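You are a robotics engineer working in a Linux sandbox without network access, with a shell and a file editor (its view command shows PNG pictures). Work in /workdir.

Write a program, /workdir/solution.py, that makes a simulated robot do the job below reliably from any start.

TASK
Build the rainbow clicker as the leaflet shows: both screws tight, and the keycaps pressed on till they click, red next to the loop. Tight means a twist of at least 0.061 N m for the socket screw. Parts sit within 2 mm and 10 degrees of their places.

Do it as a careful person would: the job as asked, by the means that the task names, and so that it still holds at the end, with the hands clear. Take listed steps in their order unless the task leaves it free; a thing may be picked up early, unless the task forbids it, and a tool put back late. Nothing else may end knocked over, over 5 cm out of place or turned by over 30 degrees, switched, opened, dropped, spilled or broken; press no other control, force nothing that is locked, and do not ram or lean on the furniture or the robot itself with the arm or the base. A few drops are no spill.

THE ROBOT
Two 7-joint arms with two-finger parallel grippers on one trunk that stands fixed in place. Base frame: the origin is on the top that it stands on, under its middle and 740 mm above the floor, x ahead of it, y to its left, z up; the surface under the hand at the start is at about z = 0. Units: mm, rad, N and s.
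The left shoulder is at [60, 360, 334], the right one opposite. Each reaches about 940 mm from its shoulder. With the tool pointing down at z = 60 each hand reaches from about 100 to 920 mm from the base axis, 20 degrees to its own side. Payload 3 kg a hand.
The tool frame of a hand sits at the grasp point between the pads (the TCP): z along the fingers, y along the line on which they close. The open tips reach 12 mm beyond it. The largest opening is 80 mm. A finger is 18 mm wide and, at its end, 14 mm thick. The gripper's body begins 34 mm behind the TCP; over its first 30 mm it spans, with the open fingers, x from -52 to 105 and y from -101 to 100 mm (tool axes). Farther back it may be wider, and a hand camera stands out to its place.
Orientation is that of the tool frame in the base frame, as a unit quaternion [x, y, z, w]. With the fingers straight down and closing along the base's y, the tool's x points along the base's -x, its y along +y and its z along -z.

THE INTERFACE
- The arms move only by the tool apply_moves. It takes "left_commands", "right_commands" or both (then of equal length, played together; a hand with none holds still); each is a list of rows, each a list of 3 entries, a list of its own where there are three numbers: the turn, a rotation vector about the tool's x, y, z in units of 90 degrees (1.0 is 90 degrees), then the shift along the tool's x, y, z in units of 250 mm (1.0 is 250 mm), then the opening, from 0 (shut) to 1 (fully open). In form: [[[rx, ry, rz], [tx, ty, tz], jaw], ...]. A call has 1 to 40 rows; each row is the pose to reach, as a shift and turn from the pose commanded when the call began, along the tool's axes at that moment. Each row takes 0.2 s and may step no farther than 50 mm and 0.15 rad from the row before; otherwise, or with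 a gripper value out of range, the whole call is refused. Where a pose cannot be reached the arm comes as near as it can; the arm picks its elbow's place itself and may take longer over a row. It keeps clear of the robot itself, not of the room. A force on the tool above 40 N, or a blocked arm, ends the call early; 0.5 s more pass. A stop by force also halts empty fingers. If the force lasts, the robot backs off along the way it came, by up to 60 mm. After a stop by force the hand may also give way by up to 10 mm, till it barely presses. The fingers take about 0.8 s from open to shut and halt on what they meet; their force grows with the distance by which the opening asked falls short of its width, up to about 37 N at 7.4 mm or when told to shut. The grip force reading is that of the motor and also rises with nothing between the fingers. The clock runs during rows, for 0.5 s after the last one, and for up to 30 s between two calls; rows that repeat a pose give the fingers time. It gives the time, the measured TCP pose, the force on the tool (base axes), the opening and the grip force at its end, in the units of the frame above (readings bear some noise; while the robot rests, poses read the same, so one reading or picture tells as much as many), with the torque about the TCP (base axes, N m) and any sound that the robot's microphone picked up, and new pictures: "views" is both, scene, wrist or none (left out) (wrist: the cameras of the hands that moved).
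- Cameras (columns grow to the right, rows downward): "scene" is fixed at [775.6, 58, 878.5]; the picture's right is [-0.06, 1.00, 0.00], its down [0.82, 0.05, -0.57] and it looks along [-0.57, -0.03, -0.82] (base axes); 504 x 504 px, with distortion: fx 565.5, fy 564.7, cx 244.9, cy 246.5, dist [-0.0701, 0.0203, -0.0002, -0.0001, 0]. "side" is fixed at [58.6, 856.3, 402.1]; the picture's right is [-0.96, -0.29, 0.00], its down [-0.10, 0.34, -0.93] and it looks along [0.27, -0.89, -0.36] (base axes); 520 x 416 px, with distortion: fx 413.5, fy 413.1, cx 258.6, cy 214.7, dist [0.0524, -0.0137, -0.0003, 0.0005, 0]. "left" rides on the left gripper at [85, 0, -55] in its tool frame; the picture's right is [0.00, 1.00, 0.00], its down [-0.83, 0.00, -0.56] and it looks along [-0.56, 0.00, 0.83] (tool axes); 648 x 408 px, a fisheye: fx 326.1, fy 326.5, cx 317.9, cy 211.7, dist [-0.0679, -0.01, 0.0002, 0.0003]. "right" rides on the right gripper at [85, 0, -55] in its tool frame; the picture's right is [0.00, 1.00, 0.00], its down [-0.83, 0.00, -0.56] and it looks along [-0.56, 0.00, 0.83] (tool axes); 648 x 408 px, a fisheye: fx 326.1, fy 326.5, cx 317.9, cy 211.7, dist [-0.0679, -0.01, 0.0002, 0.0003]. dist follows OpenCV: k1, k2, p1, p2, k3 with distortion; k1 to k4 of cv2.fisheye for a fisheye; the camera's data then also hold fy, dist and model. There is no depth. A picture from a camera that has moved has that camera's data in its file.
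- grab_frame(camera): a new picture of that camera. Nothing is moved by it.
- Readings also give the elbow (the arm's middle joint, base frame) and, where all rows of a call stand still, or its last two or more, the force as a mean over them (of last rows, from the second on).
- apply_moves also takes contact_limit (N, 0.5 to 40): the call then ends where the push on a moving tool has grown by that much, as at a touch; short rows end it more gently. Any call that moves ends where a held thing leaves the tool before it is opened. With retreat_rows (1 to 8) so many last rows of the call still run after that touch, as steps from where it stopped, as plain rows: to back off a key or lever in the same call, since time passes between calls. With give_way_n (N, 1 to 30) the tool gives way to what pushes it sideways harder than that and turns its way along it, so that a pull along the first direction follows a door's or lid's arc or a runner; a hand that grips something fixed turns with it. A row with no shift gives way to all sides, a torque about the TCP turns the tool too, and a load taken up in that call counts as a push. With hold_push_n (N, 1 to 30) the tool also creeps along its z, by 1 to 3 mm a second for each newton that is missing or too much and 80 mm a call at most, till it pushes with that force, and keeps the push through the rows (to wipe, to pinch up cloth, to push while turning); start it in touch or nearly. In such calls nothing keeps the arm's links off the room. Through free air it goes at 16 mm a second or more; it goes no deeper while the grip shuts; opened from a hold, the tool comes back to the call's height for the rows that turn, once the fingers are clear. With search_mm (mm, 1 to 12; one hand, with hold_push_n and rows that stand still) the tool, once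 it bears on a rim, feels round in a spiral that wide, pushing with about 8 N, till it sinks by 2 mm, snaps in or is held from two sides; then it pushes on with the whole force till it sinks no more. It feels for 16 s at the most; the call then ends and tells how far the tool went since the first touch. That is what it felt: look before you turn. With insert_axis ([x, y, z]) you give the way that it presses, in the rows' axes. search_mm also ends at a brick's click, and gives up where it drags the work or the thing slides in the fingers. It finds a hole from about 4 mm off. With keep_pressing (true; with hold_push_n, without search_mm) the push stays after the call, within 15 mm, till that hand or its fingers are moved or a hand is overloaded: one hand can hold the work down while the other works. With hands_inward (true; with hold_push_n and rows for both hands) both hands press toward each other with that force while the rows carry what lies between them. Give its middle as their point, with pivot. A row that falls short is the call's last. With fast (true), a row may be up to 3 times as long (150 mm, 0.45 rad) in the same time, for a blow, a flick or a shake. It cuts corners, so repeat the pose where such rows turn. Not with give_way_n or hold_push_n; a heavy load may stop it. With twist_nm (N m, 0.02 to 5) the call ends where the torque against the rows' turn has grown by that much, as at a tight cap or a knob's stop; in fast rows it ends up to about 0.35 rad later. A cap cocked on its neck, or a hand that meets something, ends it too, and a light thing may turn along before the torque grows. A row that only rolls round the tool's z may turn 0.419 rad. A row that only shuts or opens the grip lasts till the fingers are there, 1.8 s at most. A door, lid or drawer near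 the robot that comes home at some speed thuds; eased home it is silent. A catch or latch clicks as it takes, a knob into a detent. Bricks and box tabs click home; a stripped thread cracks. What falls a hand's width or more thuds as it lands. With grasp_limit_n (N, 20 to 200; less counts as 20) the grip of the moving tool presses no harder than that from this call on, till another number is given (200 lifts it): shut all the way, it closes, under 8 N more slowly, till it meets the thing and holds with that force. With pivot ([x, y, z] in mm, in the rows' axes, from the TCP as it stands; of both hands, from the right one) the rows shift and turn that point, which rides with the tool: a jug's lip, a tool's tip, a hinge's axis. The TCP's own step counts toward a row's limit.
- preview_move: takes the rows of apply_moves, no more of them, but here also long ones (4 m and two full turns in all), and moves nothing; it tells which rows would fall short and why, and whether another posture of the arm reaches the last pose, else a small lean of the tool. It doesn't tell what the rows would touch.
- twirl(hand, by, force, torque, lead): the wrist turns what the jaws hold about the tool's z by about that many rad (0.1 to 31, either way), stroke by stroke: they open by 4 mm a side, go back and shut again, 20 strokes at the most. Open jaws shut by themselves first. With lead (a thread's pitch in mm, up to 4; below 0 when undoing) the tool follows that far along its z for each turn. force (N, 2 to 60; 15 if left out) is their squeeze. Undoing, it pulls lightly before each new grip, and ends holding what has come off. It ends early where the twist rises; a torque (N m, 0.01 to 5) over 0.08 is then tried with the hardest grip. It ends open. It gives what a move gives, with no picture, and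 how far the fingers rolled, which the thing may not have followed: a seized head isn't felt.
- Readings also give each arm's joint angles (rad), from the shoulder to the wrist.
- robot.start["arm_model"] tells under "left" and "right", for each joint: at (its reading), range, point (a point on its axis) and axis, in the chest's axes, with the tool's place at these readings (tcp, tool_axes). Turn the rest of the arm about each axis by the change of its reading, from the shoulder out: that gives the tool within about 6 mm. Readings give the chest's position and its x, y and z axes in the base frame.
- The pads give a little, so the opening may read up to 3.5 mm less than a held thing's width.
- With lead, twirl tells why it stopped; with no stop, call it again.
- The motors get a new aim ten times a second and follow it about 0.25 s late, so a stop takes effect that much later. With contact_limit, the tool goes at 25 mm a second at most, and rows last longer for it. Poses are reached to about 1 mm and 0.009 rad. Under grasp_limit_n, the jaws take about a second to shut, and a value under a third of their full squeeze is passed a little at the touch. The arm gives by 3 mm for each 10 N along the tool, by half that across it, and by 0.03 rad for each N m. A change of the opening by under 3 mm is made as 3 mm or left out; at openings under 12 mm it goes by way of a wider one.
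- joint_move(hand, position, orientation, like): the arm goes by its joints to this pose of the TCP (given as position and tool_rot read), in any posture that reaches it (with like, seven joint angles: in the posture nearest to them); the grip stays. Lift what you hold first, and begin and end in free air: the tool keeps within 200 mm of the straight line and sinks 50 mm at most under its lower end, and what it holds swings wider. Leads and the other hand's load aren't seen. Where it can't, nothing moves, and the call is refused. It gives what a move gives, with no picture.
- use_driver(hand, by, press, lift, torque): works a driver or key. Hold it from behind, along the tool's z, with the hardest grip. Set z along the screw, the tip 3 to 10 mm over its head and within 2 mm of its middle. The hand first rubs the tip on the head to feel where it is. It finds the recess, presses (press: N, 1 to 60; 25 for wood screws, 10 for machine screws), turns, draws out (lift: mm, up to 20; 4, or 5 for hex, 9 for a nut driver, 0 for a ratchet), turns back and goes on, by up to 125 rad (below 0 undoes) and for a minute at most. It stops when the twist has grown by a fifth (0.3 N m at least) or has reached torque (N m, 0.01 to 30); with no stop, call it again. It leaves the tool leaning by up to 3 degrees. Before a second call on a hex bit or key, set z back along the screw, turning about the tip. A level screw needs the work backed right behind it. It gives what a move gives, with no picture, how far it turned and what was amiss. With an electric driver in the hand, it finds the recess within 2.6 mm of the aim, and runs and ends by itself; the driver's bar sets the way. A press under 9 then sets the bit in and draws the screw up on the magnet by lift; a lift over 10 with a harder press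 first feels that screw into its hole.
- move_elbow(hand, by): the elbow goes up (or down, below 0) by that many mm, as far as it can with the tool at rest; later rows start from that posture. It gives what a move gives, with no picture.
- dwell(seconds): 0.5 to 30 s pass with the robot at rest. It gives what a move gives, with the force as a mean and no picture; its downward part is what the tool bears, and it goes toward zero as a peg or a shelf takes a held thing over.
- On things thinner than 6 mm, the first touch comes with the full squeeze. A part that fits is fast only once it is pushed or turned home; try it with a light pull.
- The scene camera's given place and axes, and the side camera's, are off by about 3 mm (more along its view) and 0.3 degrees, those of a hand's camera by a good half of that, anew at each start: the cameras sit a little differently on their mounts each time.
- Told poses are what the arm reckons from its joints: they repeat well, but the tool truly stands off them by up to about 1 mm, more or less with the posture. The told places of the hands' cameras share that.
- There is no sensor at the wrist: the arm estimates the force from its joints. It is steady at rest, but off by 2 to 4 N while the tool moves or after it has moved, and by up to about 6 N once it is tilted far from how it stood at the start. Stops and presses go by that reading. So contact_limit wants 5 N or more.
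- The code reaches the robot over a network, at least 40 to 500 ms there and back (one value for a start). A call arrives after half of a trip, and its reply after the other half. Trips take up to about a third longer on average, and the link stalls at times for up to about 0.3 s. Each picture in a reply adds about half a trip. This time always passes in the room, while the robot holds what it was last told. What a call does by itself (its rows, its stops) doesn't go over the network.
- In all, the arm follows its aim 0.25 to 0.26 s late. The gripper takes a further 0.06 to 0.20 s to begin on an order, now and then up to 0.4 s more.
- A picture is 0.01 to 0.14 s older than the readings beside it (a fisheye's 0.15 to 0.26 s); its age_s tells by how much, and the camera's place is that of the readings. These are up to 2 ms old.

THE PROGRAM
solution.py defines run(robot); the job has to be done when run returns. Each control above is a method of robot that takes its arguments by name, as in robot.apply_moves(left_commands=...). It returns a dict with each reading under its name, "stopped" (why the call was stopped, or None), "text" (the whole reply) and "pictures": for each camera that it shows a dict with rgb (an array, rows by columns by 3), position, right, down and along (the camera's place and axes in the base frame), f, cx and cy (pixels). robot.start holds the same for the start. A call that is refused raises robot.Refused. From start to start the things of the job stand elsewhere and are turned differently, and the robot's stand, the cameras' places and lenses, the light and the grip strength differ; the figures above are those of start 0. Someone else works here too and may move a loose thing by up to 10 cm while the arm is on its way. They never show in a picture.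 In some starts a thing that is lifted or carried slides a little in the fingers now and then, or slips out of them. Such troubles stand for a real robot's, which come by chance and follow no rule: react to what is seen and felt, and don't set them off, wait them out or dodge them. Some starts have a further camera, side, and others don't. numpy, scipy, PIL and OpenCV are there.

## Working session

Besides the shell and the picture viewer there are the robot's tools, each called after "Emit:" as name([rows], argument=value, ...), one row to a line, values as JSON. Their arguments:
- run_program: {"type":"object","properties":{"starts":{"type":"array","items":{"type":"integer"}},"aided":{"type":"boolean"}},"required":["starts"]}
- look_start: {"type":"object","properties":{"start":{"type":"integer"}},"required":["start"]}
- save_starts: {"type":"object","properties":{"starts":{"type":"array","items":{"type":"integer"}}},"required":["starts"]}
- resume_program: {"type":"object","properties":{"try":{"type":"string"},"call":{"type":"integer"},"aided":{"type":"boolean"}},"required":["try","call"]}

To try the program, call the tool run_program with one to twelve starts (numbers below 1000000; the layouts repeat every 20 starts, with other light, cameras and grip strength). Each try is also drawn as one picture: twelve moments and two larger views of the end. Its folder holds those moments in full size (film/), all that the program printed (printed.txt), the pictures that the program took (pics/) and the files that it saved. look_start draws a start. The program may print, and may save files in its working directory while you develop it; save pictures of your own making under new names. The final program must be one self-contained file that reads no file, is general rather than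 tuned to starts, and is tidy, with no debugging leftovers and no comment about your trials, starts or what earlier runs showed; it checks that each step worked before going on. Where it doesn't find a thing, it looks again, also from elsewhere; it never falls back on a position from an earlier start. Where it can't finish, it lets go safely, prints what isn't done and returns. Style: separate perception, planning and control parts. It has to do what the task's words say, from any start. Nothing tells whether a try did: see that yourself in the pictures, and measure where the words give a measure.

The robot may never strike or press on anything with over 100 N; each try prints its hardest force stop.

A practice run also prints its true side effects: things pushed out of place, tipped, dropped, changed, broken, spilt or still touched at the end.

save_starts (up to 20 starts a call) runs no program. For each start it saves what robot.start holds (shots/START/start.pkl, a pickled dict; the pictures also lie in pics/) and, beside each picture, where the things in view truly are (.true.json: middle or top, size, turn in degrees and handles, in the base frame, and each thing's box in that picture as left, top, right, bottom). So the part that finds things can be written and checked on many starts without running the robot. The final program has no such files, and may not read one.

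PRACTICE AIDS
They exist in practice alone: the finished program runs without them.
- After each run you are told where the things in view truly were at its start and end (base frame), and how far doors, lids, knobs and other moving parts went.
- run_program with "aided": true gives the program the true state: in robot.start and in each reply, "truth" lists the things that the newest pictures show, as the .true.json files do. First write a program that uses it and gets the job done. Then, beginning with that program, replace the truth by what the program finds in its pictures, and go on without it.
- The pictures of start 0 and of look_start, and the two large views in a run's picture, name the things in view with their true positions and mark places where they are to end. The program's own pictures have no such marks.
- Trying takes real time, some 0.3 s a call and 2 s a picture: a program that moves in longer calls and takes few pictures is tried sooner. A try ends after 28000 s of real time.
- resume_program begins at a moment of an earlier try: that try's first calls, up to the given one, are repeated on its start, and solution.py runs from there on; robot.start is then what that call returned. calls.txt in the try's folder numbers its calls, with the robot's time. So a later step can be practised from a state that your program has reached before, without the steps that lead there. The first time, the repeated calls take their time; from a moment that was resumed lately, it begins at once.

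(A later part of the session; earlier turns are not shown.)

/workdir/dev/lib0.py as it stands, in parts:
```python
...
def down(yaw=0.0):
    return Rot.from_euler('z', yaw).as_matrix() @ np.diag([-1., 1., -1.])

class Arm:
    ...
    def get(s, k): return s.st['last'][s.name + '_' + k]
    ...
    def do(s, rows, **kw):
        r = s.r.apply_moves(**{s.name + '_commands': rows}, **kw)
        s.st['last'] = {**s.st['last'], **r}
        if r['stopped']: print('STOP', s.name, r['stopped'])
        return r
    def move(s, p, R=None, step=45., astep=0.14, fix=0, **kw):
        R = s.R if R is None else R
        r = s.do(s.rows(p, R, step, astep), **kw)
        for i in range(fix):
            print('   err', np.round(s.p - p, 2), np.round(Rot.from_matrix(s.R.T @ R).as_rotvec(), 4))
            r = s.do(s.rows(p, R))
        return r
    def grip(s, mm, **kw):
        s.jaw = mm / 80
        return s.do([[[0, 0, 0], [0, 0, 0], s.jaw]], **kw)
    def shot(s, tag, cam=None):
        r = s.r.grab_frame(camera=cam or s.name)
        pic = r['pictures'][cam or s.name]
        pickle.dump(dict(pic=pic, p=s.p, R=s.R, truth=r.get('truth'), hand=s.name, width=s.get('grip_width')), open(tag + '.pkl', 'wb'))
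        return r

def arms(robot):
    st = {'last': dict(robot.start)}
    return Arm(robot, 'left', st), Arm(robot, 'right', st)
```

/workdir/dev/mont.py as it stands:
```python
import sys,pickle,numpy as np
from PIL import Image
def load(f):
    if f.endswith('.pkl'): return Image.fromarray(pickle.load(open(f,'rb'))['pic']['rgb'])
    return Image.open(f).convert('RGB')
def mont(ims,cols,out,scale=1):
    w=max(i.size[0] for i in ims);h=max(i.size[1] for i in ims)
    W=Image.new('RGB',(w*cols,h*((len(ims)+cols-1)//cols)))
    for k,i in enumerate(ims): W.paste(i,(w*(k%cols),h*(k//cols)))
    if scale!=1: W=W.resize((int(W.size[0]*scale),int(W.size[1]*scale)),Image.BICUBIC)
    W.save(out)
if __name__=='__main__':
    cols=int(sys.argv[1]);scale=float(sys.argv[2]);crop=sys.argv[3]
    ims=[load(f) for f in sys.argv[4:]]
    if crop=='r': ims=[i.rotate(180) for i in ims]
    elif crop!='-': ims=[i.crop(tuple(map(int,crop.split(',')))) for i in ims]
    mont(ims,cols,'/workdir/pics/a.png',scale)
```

View /workdir/pics/b.png

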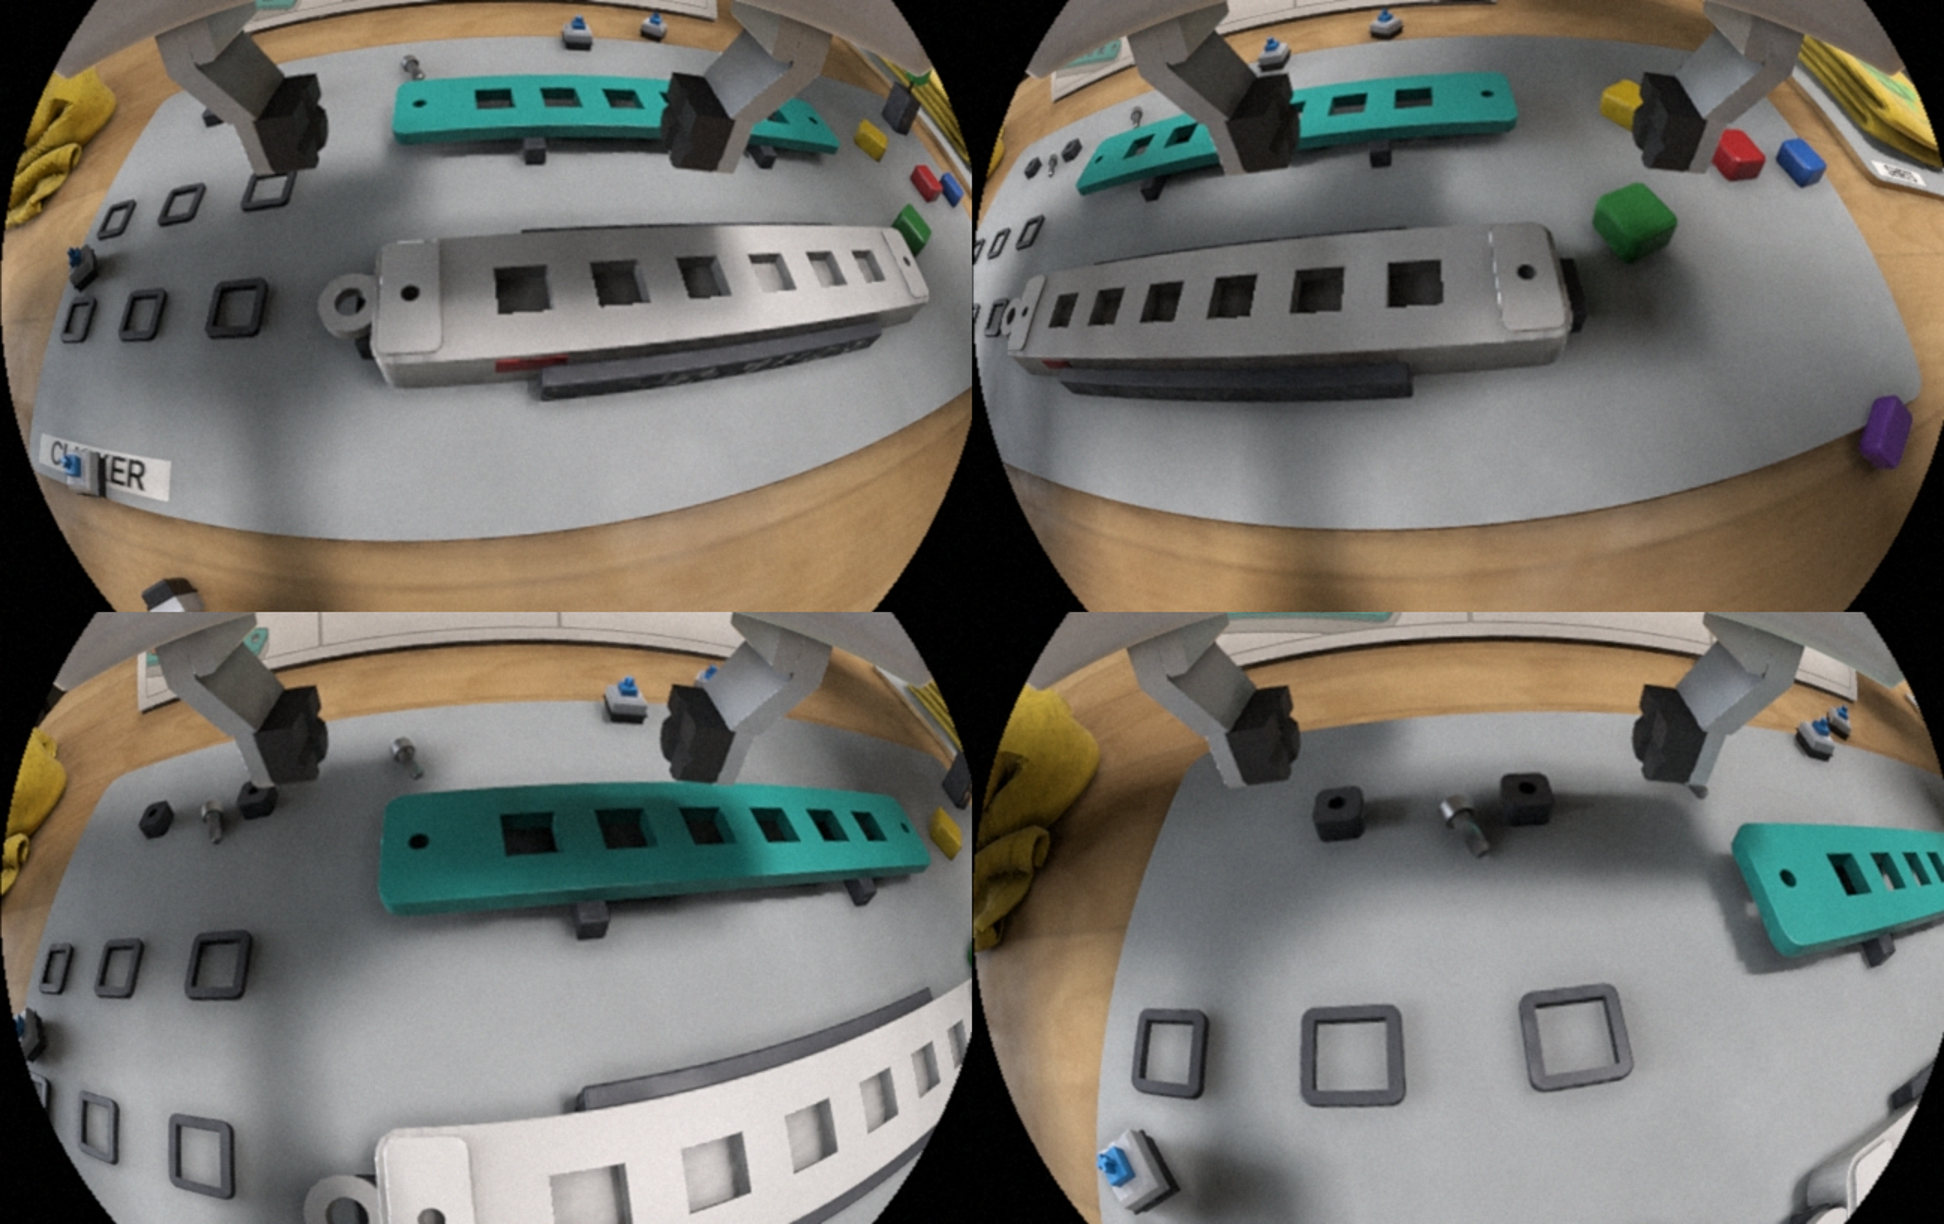

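View /workdir/pics/a.png

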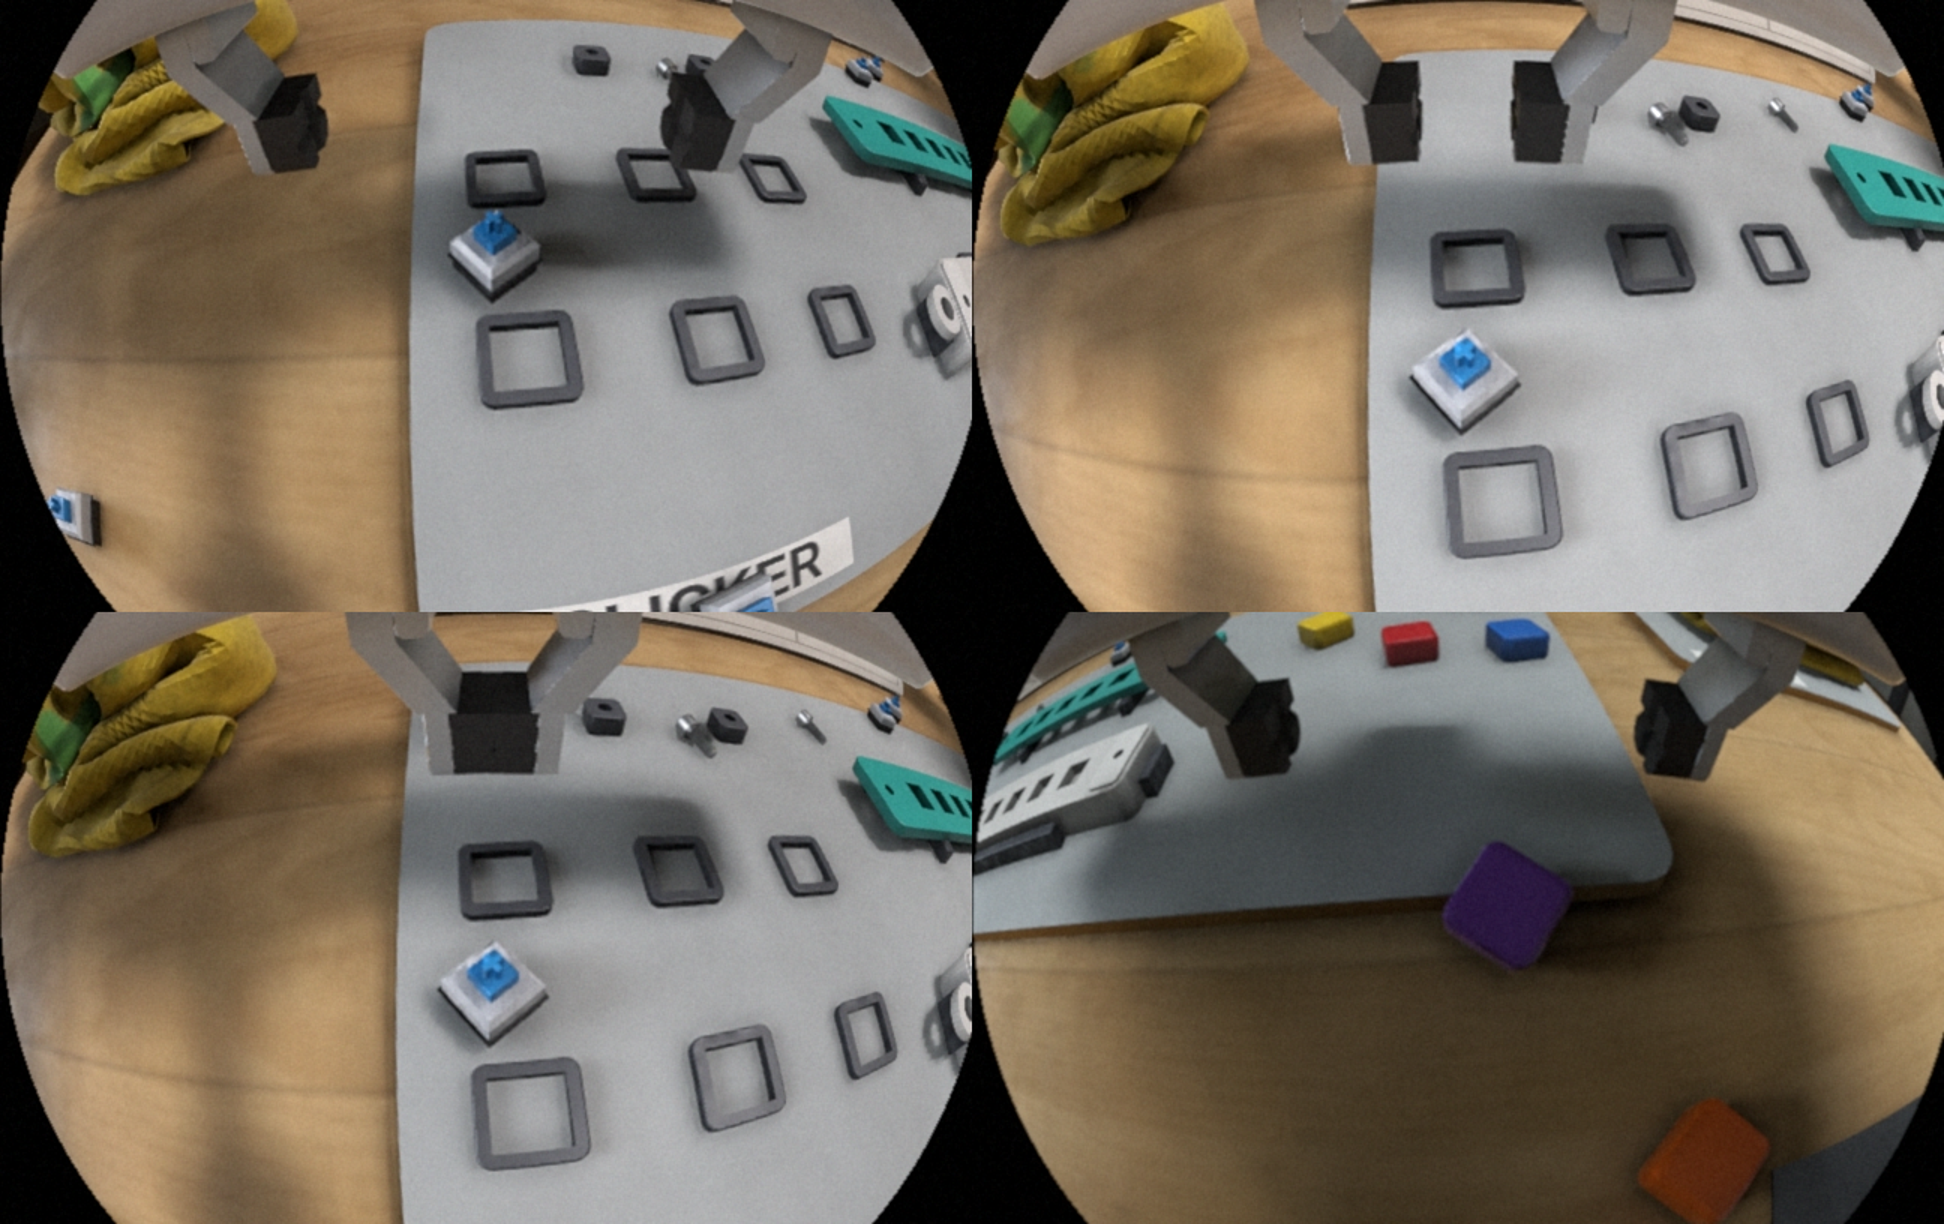

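```bash
cd /workdir; cat dev/lib0.py > solution.py; cat >> solution.py <<'E'

def pose(yaw, tilt=0.):
    return down(np.radians(yaw)) @ Rot.from_euler('y', np.radians(tilt)).as_matrix()
def run(robot):
    L, R = arms(robot)
    t0=time.time()
    L.move([380, 200, 330], down())
    k=0
    for (x,y,z,yaw,tilt) in [(370,30,110,0,0),(350,100,70,0,0),(360,-30,70,0,0),(320,0,80,-45,0),(320,30,70,-90,0),(325,-60,70,-90,0),(280,-10,80,-135,0),(310,0,90,-90,-25),(320,-60,90,-90,20),(350,70,80,45,0),(320,100,80,80,0)]:
        L.move([x,y,z],pose(yaw,tilt)); L.shot('cal%02d'%k); k+=1
        print(k, L.p, L.get('joint angles'), time.time()-t0)
    # small moves
    L.move([330,100,100],pose(-90))
    p0=L.p; R0=L.R
    for d in [(0,0,0),(0,0,0),(.3,0,0),(.3,0,0),(.3,0,0),(.3,0,0),(-.3,0,0),(-.3,0,0),(-.3,0,0),(-.3,0,0),(0,1,0),(0,-1,0),(0,0,5),(0,0,5),(0,0,-5),(0,0,-5),(0,0,20),(0,0,-20),(0,0,20),(0,0,-20),(20,0,0),(-20,0,0),(0,0,0)]:
        r=L.do([[[0,0,0],[v/250 for v in d],1.0]])
        print(d, np.round(R0.T@(L.p-p0),2), np.round(Rot.from_matrix(R0.T@L.R).as_rotvec(),3), r['left_contact_force'])
    # hand shape
    L.move([330,250,250],pose(0))
    R.move([330,-150,260],pose(0))
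    L.move([330,130,160],pose(-90,-56)); print(L.p, L.R)
    L.shot('hand0')
    R.move([330,-150,180],pose(0));L.shot('hand1')
    R.move([330,-150,180],pose(90));L.shot('hand2')
    R.grip(20);L.shot('hand3')
    R.move([330,-150,180],pose(-90));L.shot('hand4')
    print(robot.preview_move(left_commands=[[[0,0,0],[0,0,-1.0],1.0]]))
    print(robot.preview_move(right_commands=[[[0,0,0],[-2,0,0],1.0]]))
    print(robot.preview_move(right_commands=[[[0,0,0],[2,0,0],1.0]]))
    print(time.time()-t0)
E
```

```text
(no output)
```

Emit:
run_program(starts=[0], aided=true)

```text
start 0: the program ran to its end; ended at 77 s after 62 calls; force stops 0; side effects: none; picture: runs/004_start0/film.png
truly, at the start (base frame, mm): key switch middle [167.0, 190.0, 7.0], turned 40.0 degrees; key switch middle [200.0, 234.0, 17.0], turned 102.0 degrees; key switch middle [284.0, 280.0, 17.0], turned -49.0 degrees; key switch middle [480.0, 0.0, 9.0], turned -30.0 degrees; key switch middle [438.0, 57.0, 17.0], turned -90.0 degrees; key switch middle [205.0, 395.0, 9.0], turned 9.0 degrees; top plate middle [362.0, 36.0, 20.0], turned -85.0 degrees; keycap middle [354.0, -165.0, 14.0], turned -75.0 degrees; keycap middle [164.0, -239.0, 6.0], turned 135.0 degrees; keycap middle [382.0, -122.0, 14.0], turned 134.0 degrees; keycap middle [310.0, -105.0, 14.0], turned 29.0 degrees; keycap middle [358.0, -210.0, 14.0], turned -68.0 degrees; keycap middle [224.0, -198.0, 12.0], turned -34.0 degrees; socket screw middle [378.0, 210.0, 11.0], turned -95.0 degrees; socket screw middle [403.0, 140.0, 11.0], turned -94.0 degrees; hex screwdriver middle [427.0, -194.0, 60.0], turned -85.0 degrees
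truly, at the end (base frame, mm): key switch middle [167.0, 190.0, 7.0], turned 40.0 degrees; key switch middle [200.0, 234.0, 17.0], turned 102.0 degrees; key switch middle [284.0, 280.0, 17.0], turned -49.0 degrees; key switch middle [480.0, 0.0, 9.0], turned -30.0 degrees; key switch middle [438.0, 57.0, 17.0], turned -90.0 degrees; key switch middle [205.0, 395.0, 9.0], turned 9.0 degrees; top plate middle [362.0, 36.0, 20.0], turned -85.0 degrees; keycap middle [354.0, -165.0, 14.0], turned -75.0 degrees; keycap middle [164.0, -239.0, 6.0], turned 135.0 degrees; keycap middle [382.0, -122.0, 14.0], turned 134.0 degrees; keycap middle [310.0, -105.0, 14.0], turned 29.0 degrees; keycap middle [358.0, -210.0, 14.0], turned -68.0 degrees; keycap middle [224.0, -198.0, 12.0], turned -34.0 degrees; socket screw middle [378.0, 210.0, 11.0], turned -95.0 degrees; socket screw middle [403.0, 140.0, 11.0], turned -94.0 degrees; hex screwdriver middle [427.0, -194.0, 60.0], turned -85.0 degrees
nt 1 at its end (1 is at the shoulder); short by 240.0 mm and 0.0 rad; no clear posture reaches the last pose from here)', 'right hand would fall short': 'row 1 (row 1: joint 1 at its end (1 is at the shoulder); short by 240.0 mm and 0.0 rad; no clear posture reaches the last pose from here)', 'truth': [{'name': 'key switch', 'centre': [167.0, 190.0, 7.0], 'size': [16.0, 16.0, 19.0], 'yaw': 40.0, 'tilt': 100, 'foot_top_z': [-3.0, 16.0]}, {'name': 'key switch', 'centre': [200.0, 234.0, 17.0], 'size': [16.0, 16.0, 19.0], 'yaw': 102.0, 'tilt': 0, 'foot_top_z': [8.0, 27.0]}, {'name': 'key switch', 'centre': [284.0, 280.0, 17.0], 'size': [16.0, 16.0, 19.0], 'yaw': -49.0, 'tilt': 0, 'foot_top_z': [8.0, 27.0]}, {'name': 'key switch', 'centre': [480.0, 0.0, 9.0], 'size': [16.0, 16.0, 19.0], 'yaw':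 -30.0, 'tilt': 0, 'foot_top_z': [0.0, 19.0]}, {'name': 'key switch', 'centre': [438.0, 57.0, 17.0], 'size': [16.0, 16.0, 19.0], 'yaw': -90.0, 'tilt': 0, 'foot_top_z': [8.0, 27.0]}, {'name': 'key switch', 'centre': [205.0, 395.0, 9.0], 'size': [16.0, 16.0, 19.0], 'yaw': 9.0, 'tilt': 0, 'foot_top_z': [0.0, 19.0]}, {'name': 'top plate', 'centre': [362.0, 36.0, 20.0], 'size': [208.0, 38.0, 6.0], 'yaw': -85.0, 'tilt': 0, 'foot_top_z': [17.0, 23.0]}, {'name': 'keycap', 'centre': [354.0, -165.0, 14.0], 'size': [22.0, 22.0, 13.0], 'yaw': -75.0, 'tilt': 0, 'foot_top_z': [8.0, 21.0]}, {'name': 'keycap', 'centre': [164.0, -239.0, 6.0], 'size': [22.0, 22.0, 13.0], 'yaw': 135.0, 'tilt': 0, 'foot_top_z': [0.0, 13.0]}, {'name': 'keycap', 'centre': [382.0, -122.0, 14.0], 'size': [22.0, 22.0, 13.0], 'yaw': 134.0, 'tilt': 0, 'foot_top_z': [8.0, 21.0]}, {'name': 'keycap', 'centre': [310.0, -105.0, 14.0], 'size': [22.0, 22.0, 13.0], 'yaw': 29.0, 'tilt': 0, 'foot_top_z': [8.0, 21.0]}, {'name': 'keycap', 'centre': [358.0, -210.0, 14.0], 'size': [22.0, 22.0, 13.0], 'yaw': -68.0, 'tilt': 0, 'foot_top_z': [8.0, 21.0]}, {'name': 'keycap', 'centre': [224.0, -198.0, 12.0], 'size': [22.0, 22.0, 13.0], 'yaw': -34.0, 'tilt': 23, 'foot_top_z': [0.0, 23.0]}, {'name': 'socket screw', 'centre': [378.0, 210.0, 11.0], 'size': [8.0, 8.0, 17.0], 'yaw': -95.0, 'tilt': 80, 'foot_top_z': [4.0, 17.0]}, {'name': 'socket screw', 'centre': [403.0, 140.0, 11.0], 'size': [8.0, 8.0, 17.0], 'yaw': -94.0, 'tilt': 80, 'foot_top_z': [4.0, 17.0]}, {'name': 'hex screwdriver', 'centre': [427.0, -194.0, 60.0], 'size': [27.0, 23.0, 105.0], 'yaw': -85.0, 'tilt': 0, 'foot_top_z': [8.0, 113.0]}], 'pictures': {}}
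54.90947914123535
```

```bash
cd /workdir; head -38 runs/004_start0/printed.txt;  python3 dev/mont.py 2 1.2 r runs/004_start0/hand{0,1,2,4}.pkl
```

```text
1 [369.3  29.4 110.3] [0.332, 0.18, 0.457, 2.552, -0.188, 0.44, 0.953] 3.062533378601074
2 [349.3 100.3  69.8] [0.284, 0.183, 0.38, 2.745, -0.262, 0.229, 0.911] 4.768912315368652
3 [361.1 -30.5  68.6] [0.517, 0.38, 0.351, 2.396, -0.328, 0.41, 1.148] 6.394794464111328
4 [320.5   0.6  80.9] [0.335, 0.274, 0.538, 2.567, -0.407, 0.358, 0.456] 8.444540023803711
5 [319.4  29.8  69.8] [0.155, 0.293, 0.639, 2.621, -0.565, 0.328, -0.262] 10.735040187835693
6 [325.9 -60.4  70. ] [0.326, 0.454, 0.611, 2.361, -0.576, 0.478, -0.15] 12.309544563293457
7 [280.   -9.8  79. ] [0.059, 0.351, 0.848, 2.581, -0.698, 0.407, -0.831] 14.450195074081421
8 [3.095e+02 3.000e-01 9.100e+01] [-0.054, 0.38, 0.775, 2.758, -0.445, -0.185, -0.468] 16.984791040420532
9 [320.5 -60.3  89.1] [0.531, 0.466, 0.534, 2.161, -0.501, 0.956, -0.145] 19.010202646255493
10 [350.   69.4  80. ] [0.574, 0.171, 0.19, 2.683, -0.106, 0.295, 1.646] 22.377068042755127
11 [319.9 100.8  80.5] [1.121, 0.091, -0.305, 2.822, 0.127, 0.23, 2.089] 24.48089051246643
(0, 0, 0) [-0.1  0.1 -0.4] [ 0.     0.    -0.006] [0.9, -1.8, -0.3]
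(0, 0, 0) [-0.1  0.1 -0.3] [ 0.     0.    -0.006] [0.9, -1.8, -0.3]
(0.3, 0, 0) [-0.1  0.1 -0.3] [ 0.     0.    -0.006] [0.8, -1.8, -0.3]
(0.3, 0, 0) [ 1.   0.1 -0.4] [ 0.     0.    -0.006] [0.0, -2.3, 0.2]
(0.3, 0, 0) [ 0.9  0.1 -0.4] [ 0.     0.    -0.006] [0.0, -2.2, 0.2]
(0.3, 0, 0) [ 0.9  0.1 -0.4] [ 0.     0.    -0.006] [0.0, -2.3, 0.2]
(-0.3, 0, 0) [ 0.9  0.1 -0.4] [ 0.     0.    -0.006] [0.0, -2.3, 0.2]
(-0.3, 0, 0) [ 0.9  0.1 -0.4] [ 0.     0.    -0.006] [-0.1, -2.2, 0.2]
(-0.3, 0, 0) [ 0.1  0.2 -0.1] [ 0.001  0.001 -0.006] [-0.7, -2.1, 1.2]
(-0.3, 0, 0) [ 0.6  0.4 -0.1] [ 0.     0.    -0.006] [-0.3, -1.9, 0.9]
(0, 1, 0) [ 0.4   1.4  -0.29] [ 0.     0.003 -0.006] [-0.2, -1.4, 1.1]
(0, -1, 0) [ 0.4  0.3 -0.4] [ 0.     0.    -0.006] [0.6, -0.4, 0.4]
(0, 0, 5) [0.29 0.38 4.9 ] [ 0.     0.    -0.006] [0.0, -1.7, -0.2]
(0, 0, 5) [ 0.29  0.46 10.3 ] [ 0.003  0.003 -0.006] [-0.5, 0.3, 0.6]
(0, 0, -5) [0.19 0.38 4.9 ] [ 0.     0.    -0.006] [-0.7, -0.7, -1.8]
(0, 0, -5) [0.4 0.5 0.2] [ 0.     0.    -0.006] [0.3, -0.2, 0.5]
(0, 0, 20) [ 0.47  0.11 20.  ] [ 0.001  0.001 -0.006] [-0.9, -0.7, 1.9]
(0, 0, -20) [ 0.2  0.2 -0.6] [ 0.001  0.001 -0.004] [-0.6, -1.9, -1.3]
(0, 0, 20) [ 0.07  0.42 19.8 ] [ 0.003  0.003 -0.004] [0.0, -0.1, 2.4]
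(0, 0, -20) [0.2 0.4 0.3] [ 0.001  0.001 -0.004] [0.5, -0.7, -0.5]
(20, 0, 0) [19.7   0.15 -0.47] [ 0.001  0.001 -0.004] [-0.8, -2.0, 0.1]
(-20, 0, 0) [-0.1  0.2 -0.1] [ 0.001  0.001 -0.004] [-0.7, -0.4, -0.7]
(0, 0, 0) [ 0.2  0.1 -0.2] [ 0.     0.    -0.006] [-0.6, -0.5, -0.6]
[333.  202.8 216.6] [[-0.81124418  0.55392367  0.18722035]
 [ 0.47329908  0.81010856 -0.34599436]
 [-0.34332327 -0.19207469 -0.91936742]]
{'stopped': None, 'text': 'every row is in reach', 'every row is in reach': '', 'truth': [{'name': 'key switch', 'centre': [167.0, 190.0, 7.0], 'size': [16.0, 16.0, 19.0], 'yaw': 40.0, 'tilt': 100, 'foot_top_z': [-3.0, 16.0]}, {'name': 'key switch', 'centre': [200.0, 234.0, 17.0], 'size': [16.0, 16.0, 19.0], 'yaw': 102.0, 'tilt': 0, 'foot_top_z': [8.0, 27.0]}, {'name': 'key switch', 'centre': [284.0, 280.0, 17.0], 'size': [16.0, 16.0, 19.0], 'yaw': -49.0, 'tilt': 0, 'foot_top_z': [8.0, 27.0]}, {'name': 'key switch', 'centre': [480.0, 0.0, 9.0], 'size': [16.0, 16.0, 19.0], 'yaw': -30.0, 'tilt': 0, 'foot_top_z': [0.0, 19.0]}, {'name': 'key switch', 'centre': [438.0, 57.0, 17.0], 'size': [16.0, 16.0, 19.0], 'yaw': -90.0, 'tilt': 0, 'foot_top_z': [8.0, 27.0]}, {'name': 'key switch', 'centre': [205.0, 395.0, 9.0], 'size': [16.0, 16.0, 19.0], 'yaw': 9.0, 'tilt': 0, 'foot_top_z': [0.0, 19.0]}, {'name': 'top plate', 'centre': [362.0, 36.0, 20.0], 'size': [208.0, 38.0, 6.0], 'yaw': -85.0, 'tilt': 0, 'foot_top_z': [17.0, 23.0]}, {'name': 'keycap', 'centre': [354.0, -165.0, 14.0], 'size': [22.0, 22.0, 13.0], 'yaw': -75.0, 'tilt': 0, 'foot_top_z': [8.0, 21.0]}, {'name': 'keycap', 'centre': [164.0, -239.0, 6.0], 'size': [22.0, 22.0, 13.0], 'yaw': 135.0, 'tilt': 0, 'foot_top_z': [0.0, 13.0]}, {'name': 'keycap', 'centre': [382.0, -122.0, 14.0], 'size': [22.0, 22.0, 13.0], 'yaw':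 134.0, 'tilt': 0, 'foot_top_z': [8.0, 21.0]}, {'name': 'keycap', 'centre': [310.0, -105.0, 14.0], 'size': [22.0, 22.0, 13.0], 'yaw': 29.0, 'tilt': 0, 'foot_top_z': [8.0, 21.0]}, {'name': 'keycap', 'centre': [358.0, -210.0, 14.0], 'size': [22.0, 22.0, 13.0], 'yaw': -68.0, 'tilt': 0, 'foot_top_z': [8.0, 21.0]}, {'name': 'keycap', 'centre': [224.0, -198.0, 12.0], 'size': [22.0, 22.0, 13.0], 'yaw': -34.0, 'tilt': 23, 'foot_top_z': [0.0, 23.0]}, {'name': 'socket screw', 'centre': [378.0, 210.0, 11.0], 'size': [8.0, 8.0, 17.0], 'yaw': -95.0, 'tilt': 80, 'foot_top_z': [4.0, 17.0]}, {'name': 'socket screw', 'centre': [403.0, 140.0, 11.0], 'size': [8.0, 8.0, 17.0], 'yaw': -94.0, 'tilt': 80, 'foot_top_z': [4.0, 17.0]}, {'name': 'hex screwdriver', 'centre': [427.0, -194.0, 60.0], 'size': [27.0, 23.0, 105.0], 'yaw': -85.0, 'tilt': 0, 'foot_top_z': [8.0, 113.0]}], 'pictures': {}}
```

View /workdir/pics/a.png

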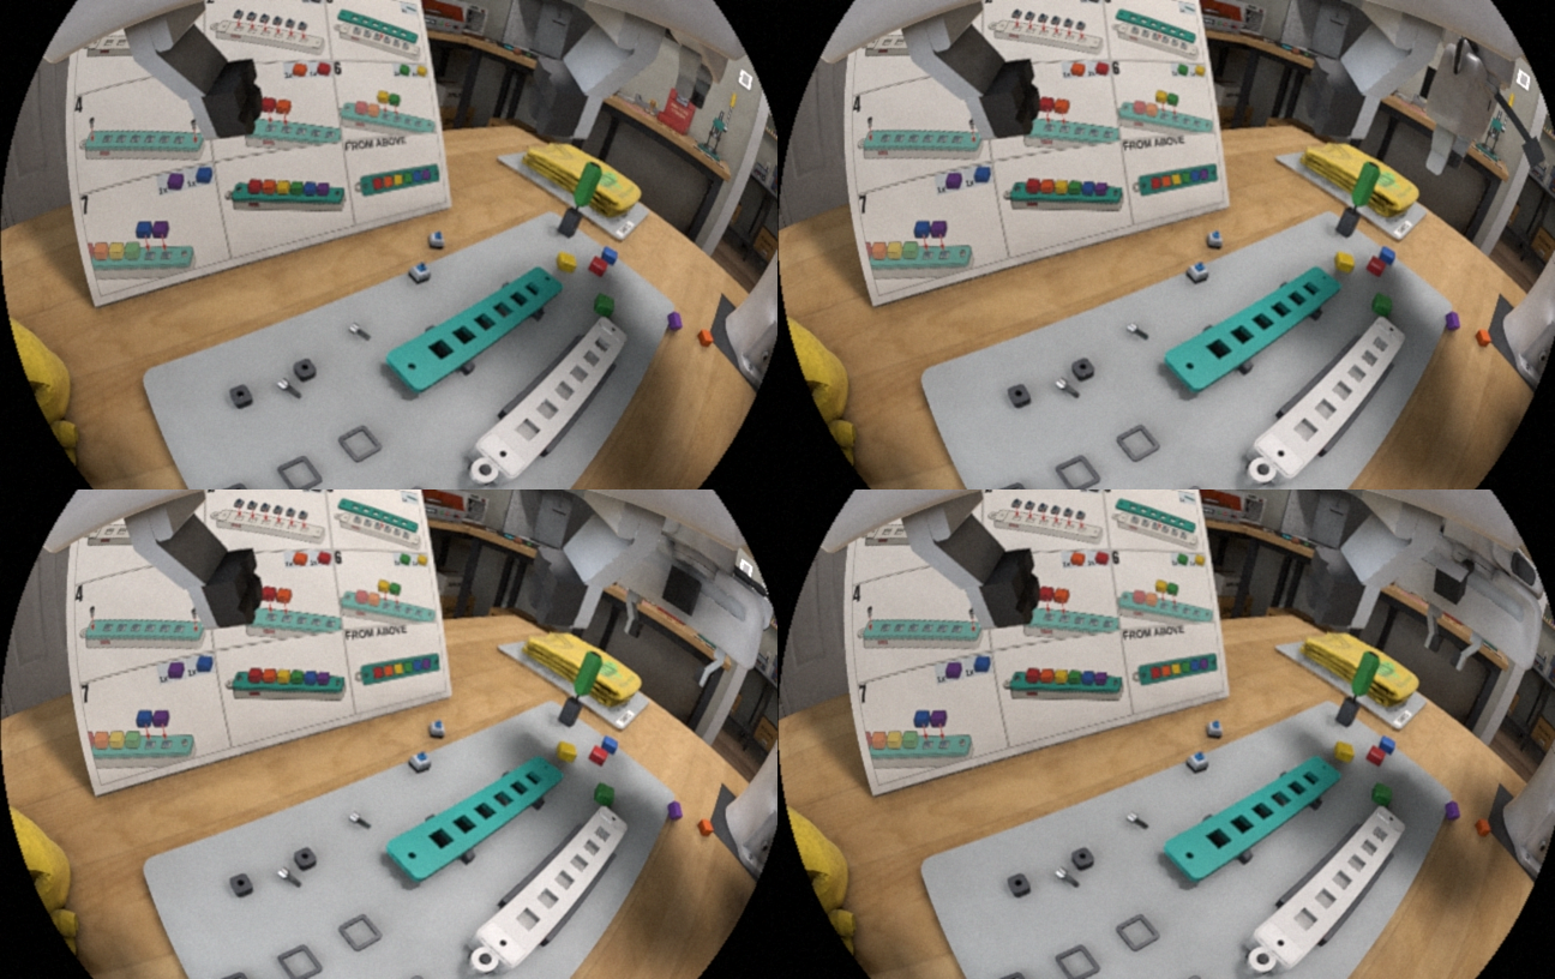

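```bash
cd /workdir; cat > dev/cam.py <<'E'
import numpy as np, cv2, pickle
from scipy.spatial.transform import Rotation as Rot
class View:
    def __init__(s, pic):
        s.rgb = pic['rgb']; s.pos = np.array(pic['position'], float)
        A = np.column_stack([pic['right'], pic['down'], pic['along']]); u, _, vt = np.linalg.svd(A); s.axes = u @ vt
        s.f = np.array([pic['f'], pic.get('fy', pic['f'])]); s.c = np.array([pic['cx'], pic['cy']]); s.k = np.array(pic.get('dist', np.zeros(5))); s.fish = pic.get('model') == 'fisheye'
    def project(s, P):
        q = (np.asarray(P, float) - s.pos) @ s.axes
        r = np.hypot(q[..., 0], q[..., 1]) + 1e-12
        if s.fish:
            t = np.arctan2(r, q[..., 2]); t2 = t * t
            d = t * (1 + t2 * (s.k[0] + t2 * (s.k[1] + t2 * (s.k[2] + t2 * s.k[3]))))
            return q[..., :2] * (d / r)[..., None] * s.f + s.c
        x = q[..., :2] / q[..., 2:]; r2 = (x * x).sum(-1, keepdims=True)
        return x * (1 + r2 * (s.k[0] + r2 * s.k[1])) * s.f + s.c
    def ray(s, uv):
        x = (np.asarray(uv, float) - s.c) / s.f; d = np.linalg.norm(x, axis=-1, keepdims=True) + 1e-12; t = d.copy()
        for _ in range(12):
            t2 = t * t; t = d / (1 + t2 * (s.k[0] + t2 * (s.k[1] + (t2 * (s.k[2] + t2 * s.k[3]) if s.fish else 0))))
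        if not s.fish: t = np.arctan(t)
        return np.concatenate([x / d * np.sin(t), np.cos(t)], -1) @ s.axes.T
    def hit(s, uv, z):
        r = s.ray(uv); return s.pos + r * ((z - s.pos[2]) / r[..., 2:])
    def ortho(s, o, ex, ey, xr, yr, res):
        X, Y = np.meshgrid(np.arange(xr[0], xr[1], res), np.arange(yr[0], yr[1], res))
        P = np.array(o) + X[..., None] * ex + Y[..., None] * ey
        uv = s.project(P).astype(np.float32)
        return cv2.remap(s.rgb, uv[..., 0], uv[..., 1], cv2.INTER_CUBIC)
def load(f):
    d = pickle.load(open(f, 'rb')); v = View(d['pic']); v.d = d; return v
def grid(im, xr, yr, res, step=10):
    im = im.copy()
    for x in np.arange(np.ceil(xr[0] / step) * step, xr[1], step):
        for y in np.arange(np.ceil(yr[0] / step) * step, yr[1], step):
            cv2.circle(im, (int(round((x - xr[0]) / res)), int(round((y - yr[0]) / res))), 2 if x % 50 == 0 and y % 50 == 0 else 1, (255, 0, 0), -1)
    return im
def save(im, f='/workdir/pics/a.png'): cv2.imwrite(f, np.ascontiguousarray(im[..., ::-1]) if im.ndim == 3 else im)
E
cat > dev/t1.py <<'E'
import sys; sys.path.insert(0,'dev')
from cam import *
a=np.radians(-85); ex=np.array([np.cos(a),np.sin(a),0]); ey=np.array([np.sin(a),-np.cos(a),0])
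ims=[]
for f,z in [('003_start0/over',23),('004_start0/cal03',23),('004_start0/cal09',23)]:
    v=load(f'runs/{f}.pkl')
    ims.append(grid(v.ortho([362,36,z],ex,ey,(-130,120),(-25,110),0.33),(-130,120),(-25,110),0.33))
    print(v.d['R'].T@(v.pos-v.d['p']), np.round(v.d['R'].T@v.axes,4).tolist())
v=load('runs/003_start0/base0.pkl');ims.append(grid(v.ortho([362,36,23],ex,ey,(-130,120),(-25,110),0.33),(-130,120),(-25,110),0.33))
save(np.vstack([np.hstack(ims[:2]),np.hstack(ims[2:])]))
import glob
for s in range(0,20,3):
    d=pickle.load(open(f'shots/{s}/start.pkl','rb'))
    for h in('left','right'):
        v=View(d['pictures'][h]);R=Rot.from_quat(d[h+'_tool_rot']).as_matrix()
        print(s,h,np.round(R.T@(v.pos-d[h+'_position']),2),np.round(R.T@v.axes[:,2],3),np.round(R.T@v.axes[:,0],3),v.f,v.c,v.k)
E
python3 dev/t1.py
```

```text
[ 86.12671925  -0.86321723 -54.58189341] [[-0.0002, -0.826, -0.5637], [1.0, -0.0016, 0.0021], [-0.0026, -0.5637, 0.826]]
[ 86.24542787  -1.15934346 -53.78468272] [[0.0028, -0.8268, -0.5624], [1.0, 0.0015, 0.0028], [-0.0015, -0.5624, 0.8268]]
[ 85.72047514   0.49260712 -54.4474745 ] [[0.0022, -0.8252, -0.5648], [1.0, 0.0023, 0.0005], [0.0009, -0.5648, 0.8252]]
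0 left [ 86.31  -0.67 -54.93] [-0.563  0.003  0.827] [ 0.002  1.    -0.002] [326.1 326.5] [317.9 211.7] [-0.0679 -0.01    0.0002  0.0003]
0 right [ 84.31   1.53 -55.63] [-0.563  0.002  0.826] [ 0.001  1.    -0.001] [326.1 326.5] [317.9 211.7] [-0.0679 -0.01    0.0002  0.0003]
3 left [ 86.3   -0.33 -54.8 ] [-0.563 -0.002  0.827] [-0.001  1.     0.001] [326.1 326.5] [317.9 211.7] [-0.0679 -0.01    0.0002  0.0003]
3 right [ 83.68   1.86 -55.97] [-0.562 -0.001  0.827] [-0.     1.     0.001] [326.1 326.5] [317.9 211.7] [-0.0679 -0.01    0.0002  0.0003]
6 left [ 86.2  -0.2 -54.5] [-0.562 -0.     0.827] [0. 1. 0.] [326.1 326.5] [317.9 211.7] [-0.0679 -0.01    0.0002  0.0003]
6 right [ 84.1    1.41 -55.8 ] [-0.563 -0.001  0.827] [0.    1.    0.001] [326.1 326.5] [317.9 211.7] [-0.0679 -0.01    0.0002  0.0003]
9 left [ 86.31  -0.33 -54.73] [-0.563  0.     0.827] [-0.001  1.    -0.001] [326.1 326.5] [317.9 211.7] [-0.0679 -0.01    0.0002  0.0003]
9 right [ 84.2   1.7 -55.7] [-0.562  0.001  0.827] [-0.     1.    -0.001] [326.1 326.5] [317.9 211.7] [-0.0679 -0.01    0.0002  0.0003]
12 left [ 86.1   -0.37 -54.6 ] [-0.563  0.     0.827] [0.001 1.    0.   ] [326.1 326.5] [317.9 211.7] [-0.0679 -0.01    0.0002  0.0003]
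12 right [ 84.2    1.93 -56.  ] [-0.562  0.001  0.827] [0.002 1.    0.   ] [326.1 326.5] [317.9 211.7] [-0.0679 -0.01    0.0002  0.0003]
15 left [ 86.2  -0.4 -54.9] [-0.56  -0.001  0.828] [0.    1.    0.001] [326.1 326.5] [317.9 211.7] [-0.0679 -0.01    0.0002  0.0003]
15 right [ 84.11   1.9  -55.73] [-0.561 -0.001  0.828] [0.001 1.    0.002] [326.1 326.5] [317.9 211.7] [-0.0679 -0.01    0.0002  0.0003]
18 left [ 86.3  -0.4 -54.8] [-0.564 -0.     0.826] [0. 1. 0.] [326.1 326.5] [317.9 211.7] [-0.0679 -0.01    0.0002  0.0003]
18 right [ 84.1    1.83 -55.7 ] [-0.565  0.001  0.825] [0.002 1.    0.   ] [326.1 326.5] [317.9 211.7] [-0.0679 -0.01    0.0002  0.0003]
```

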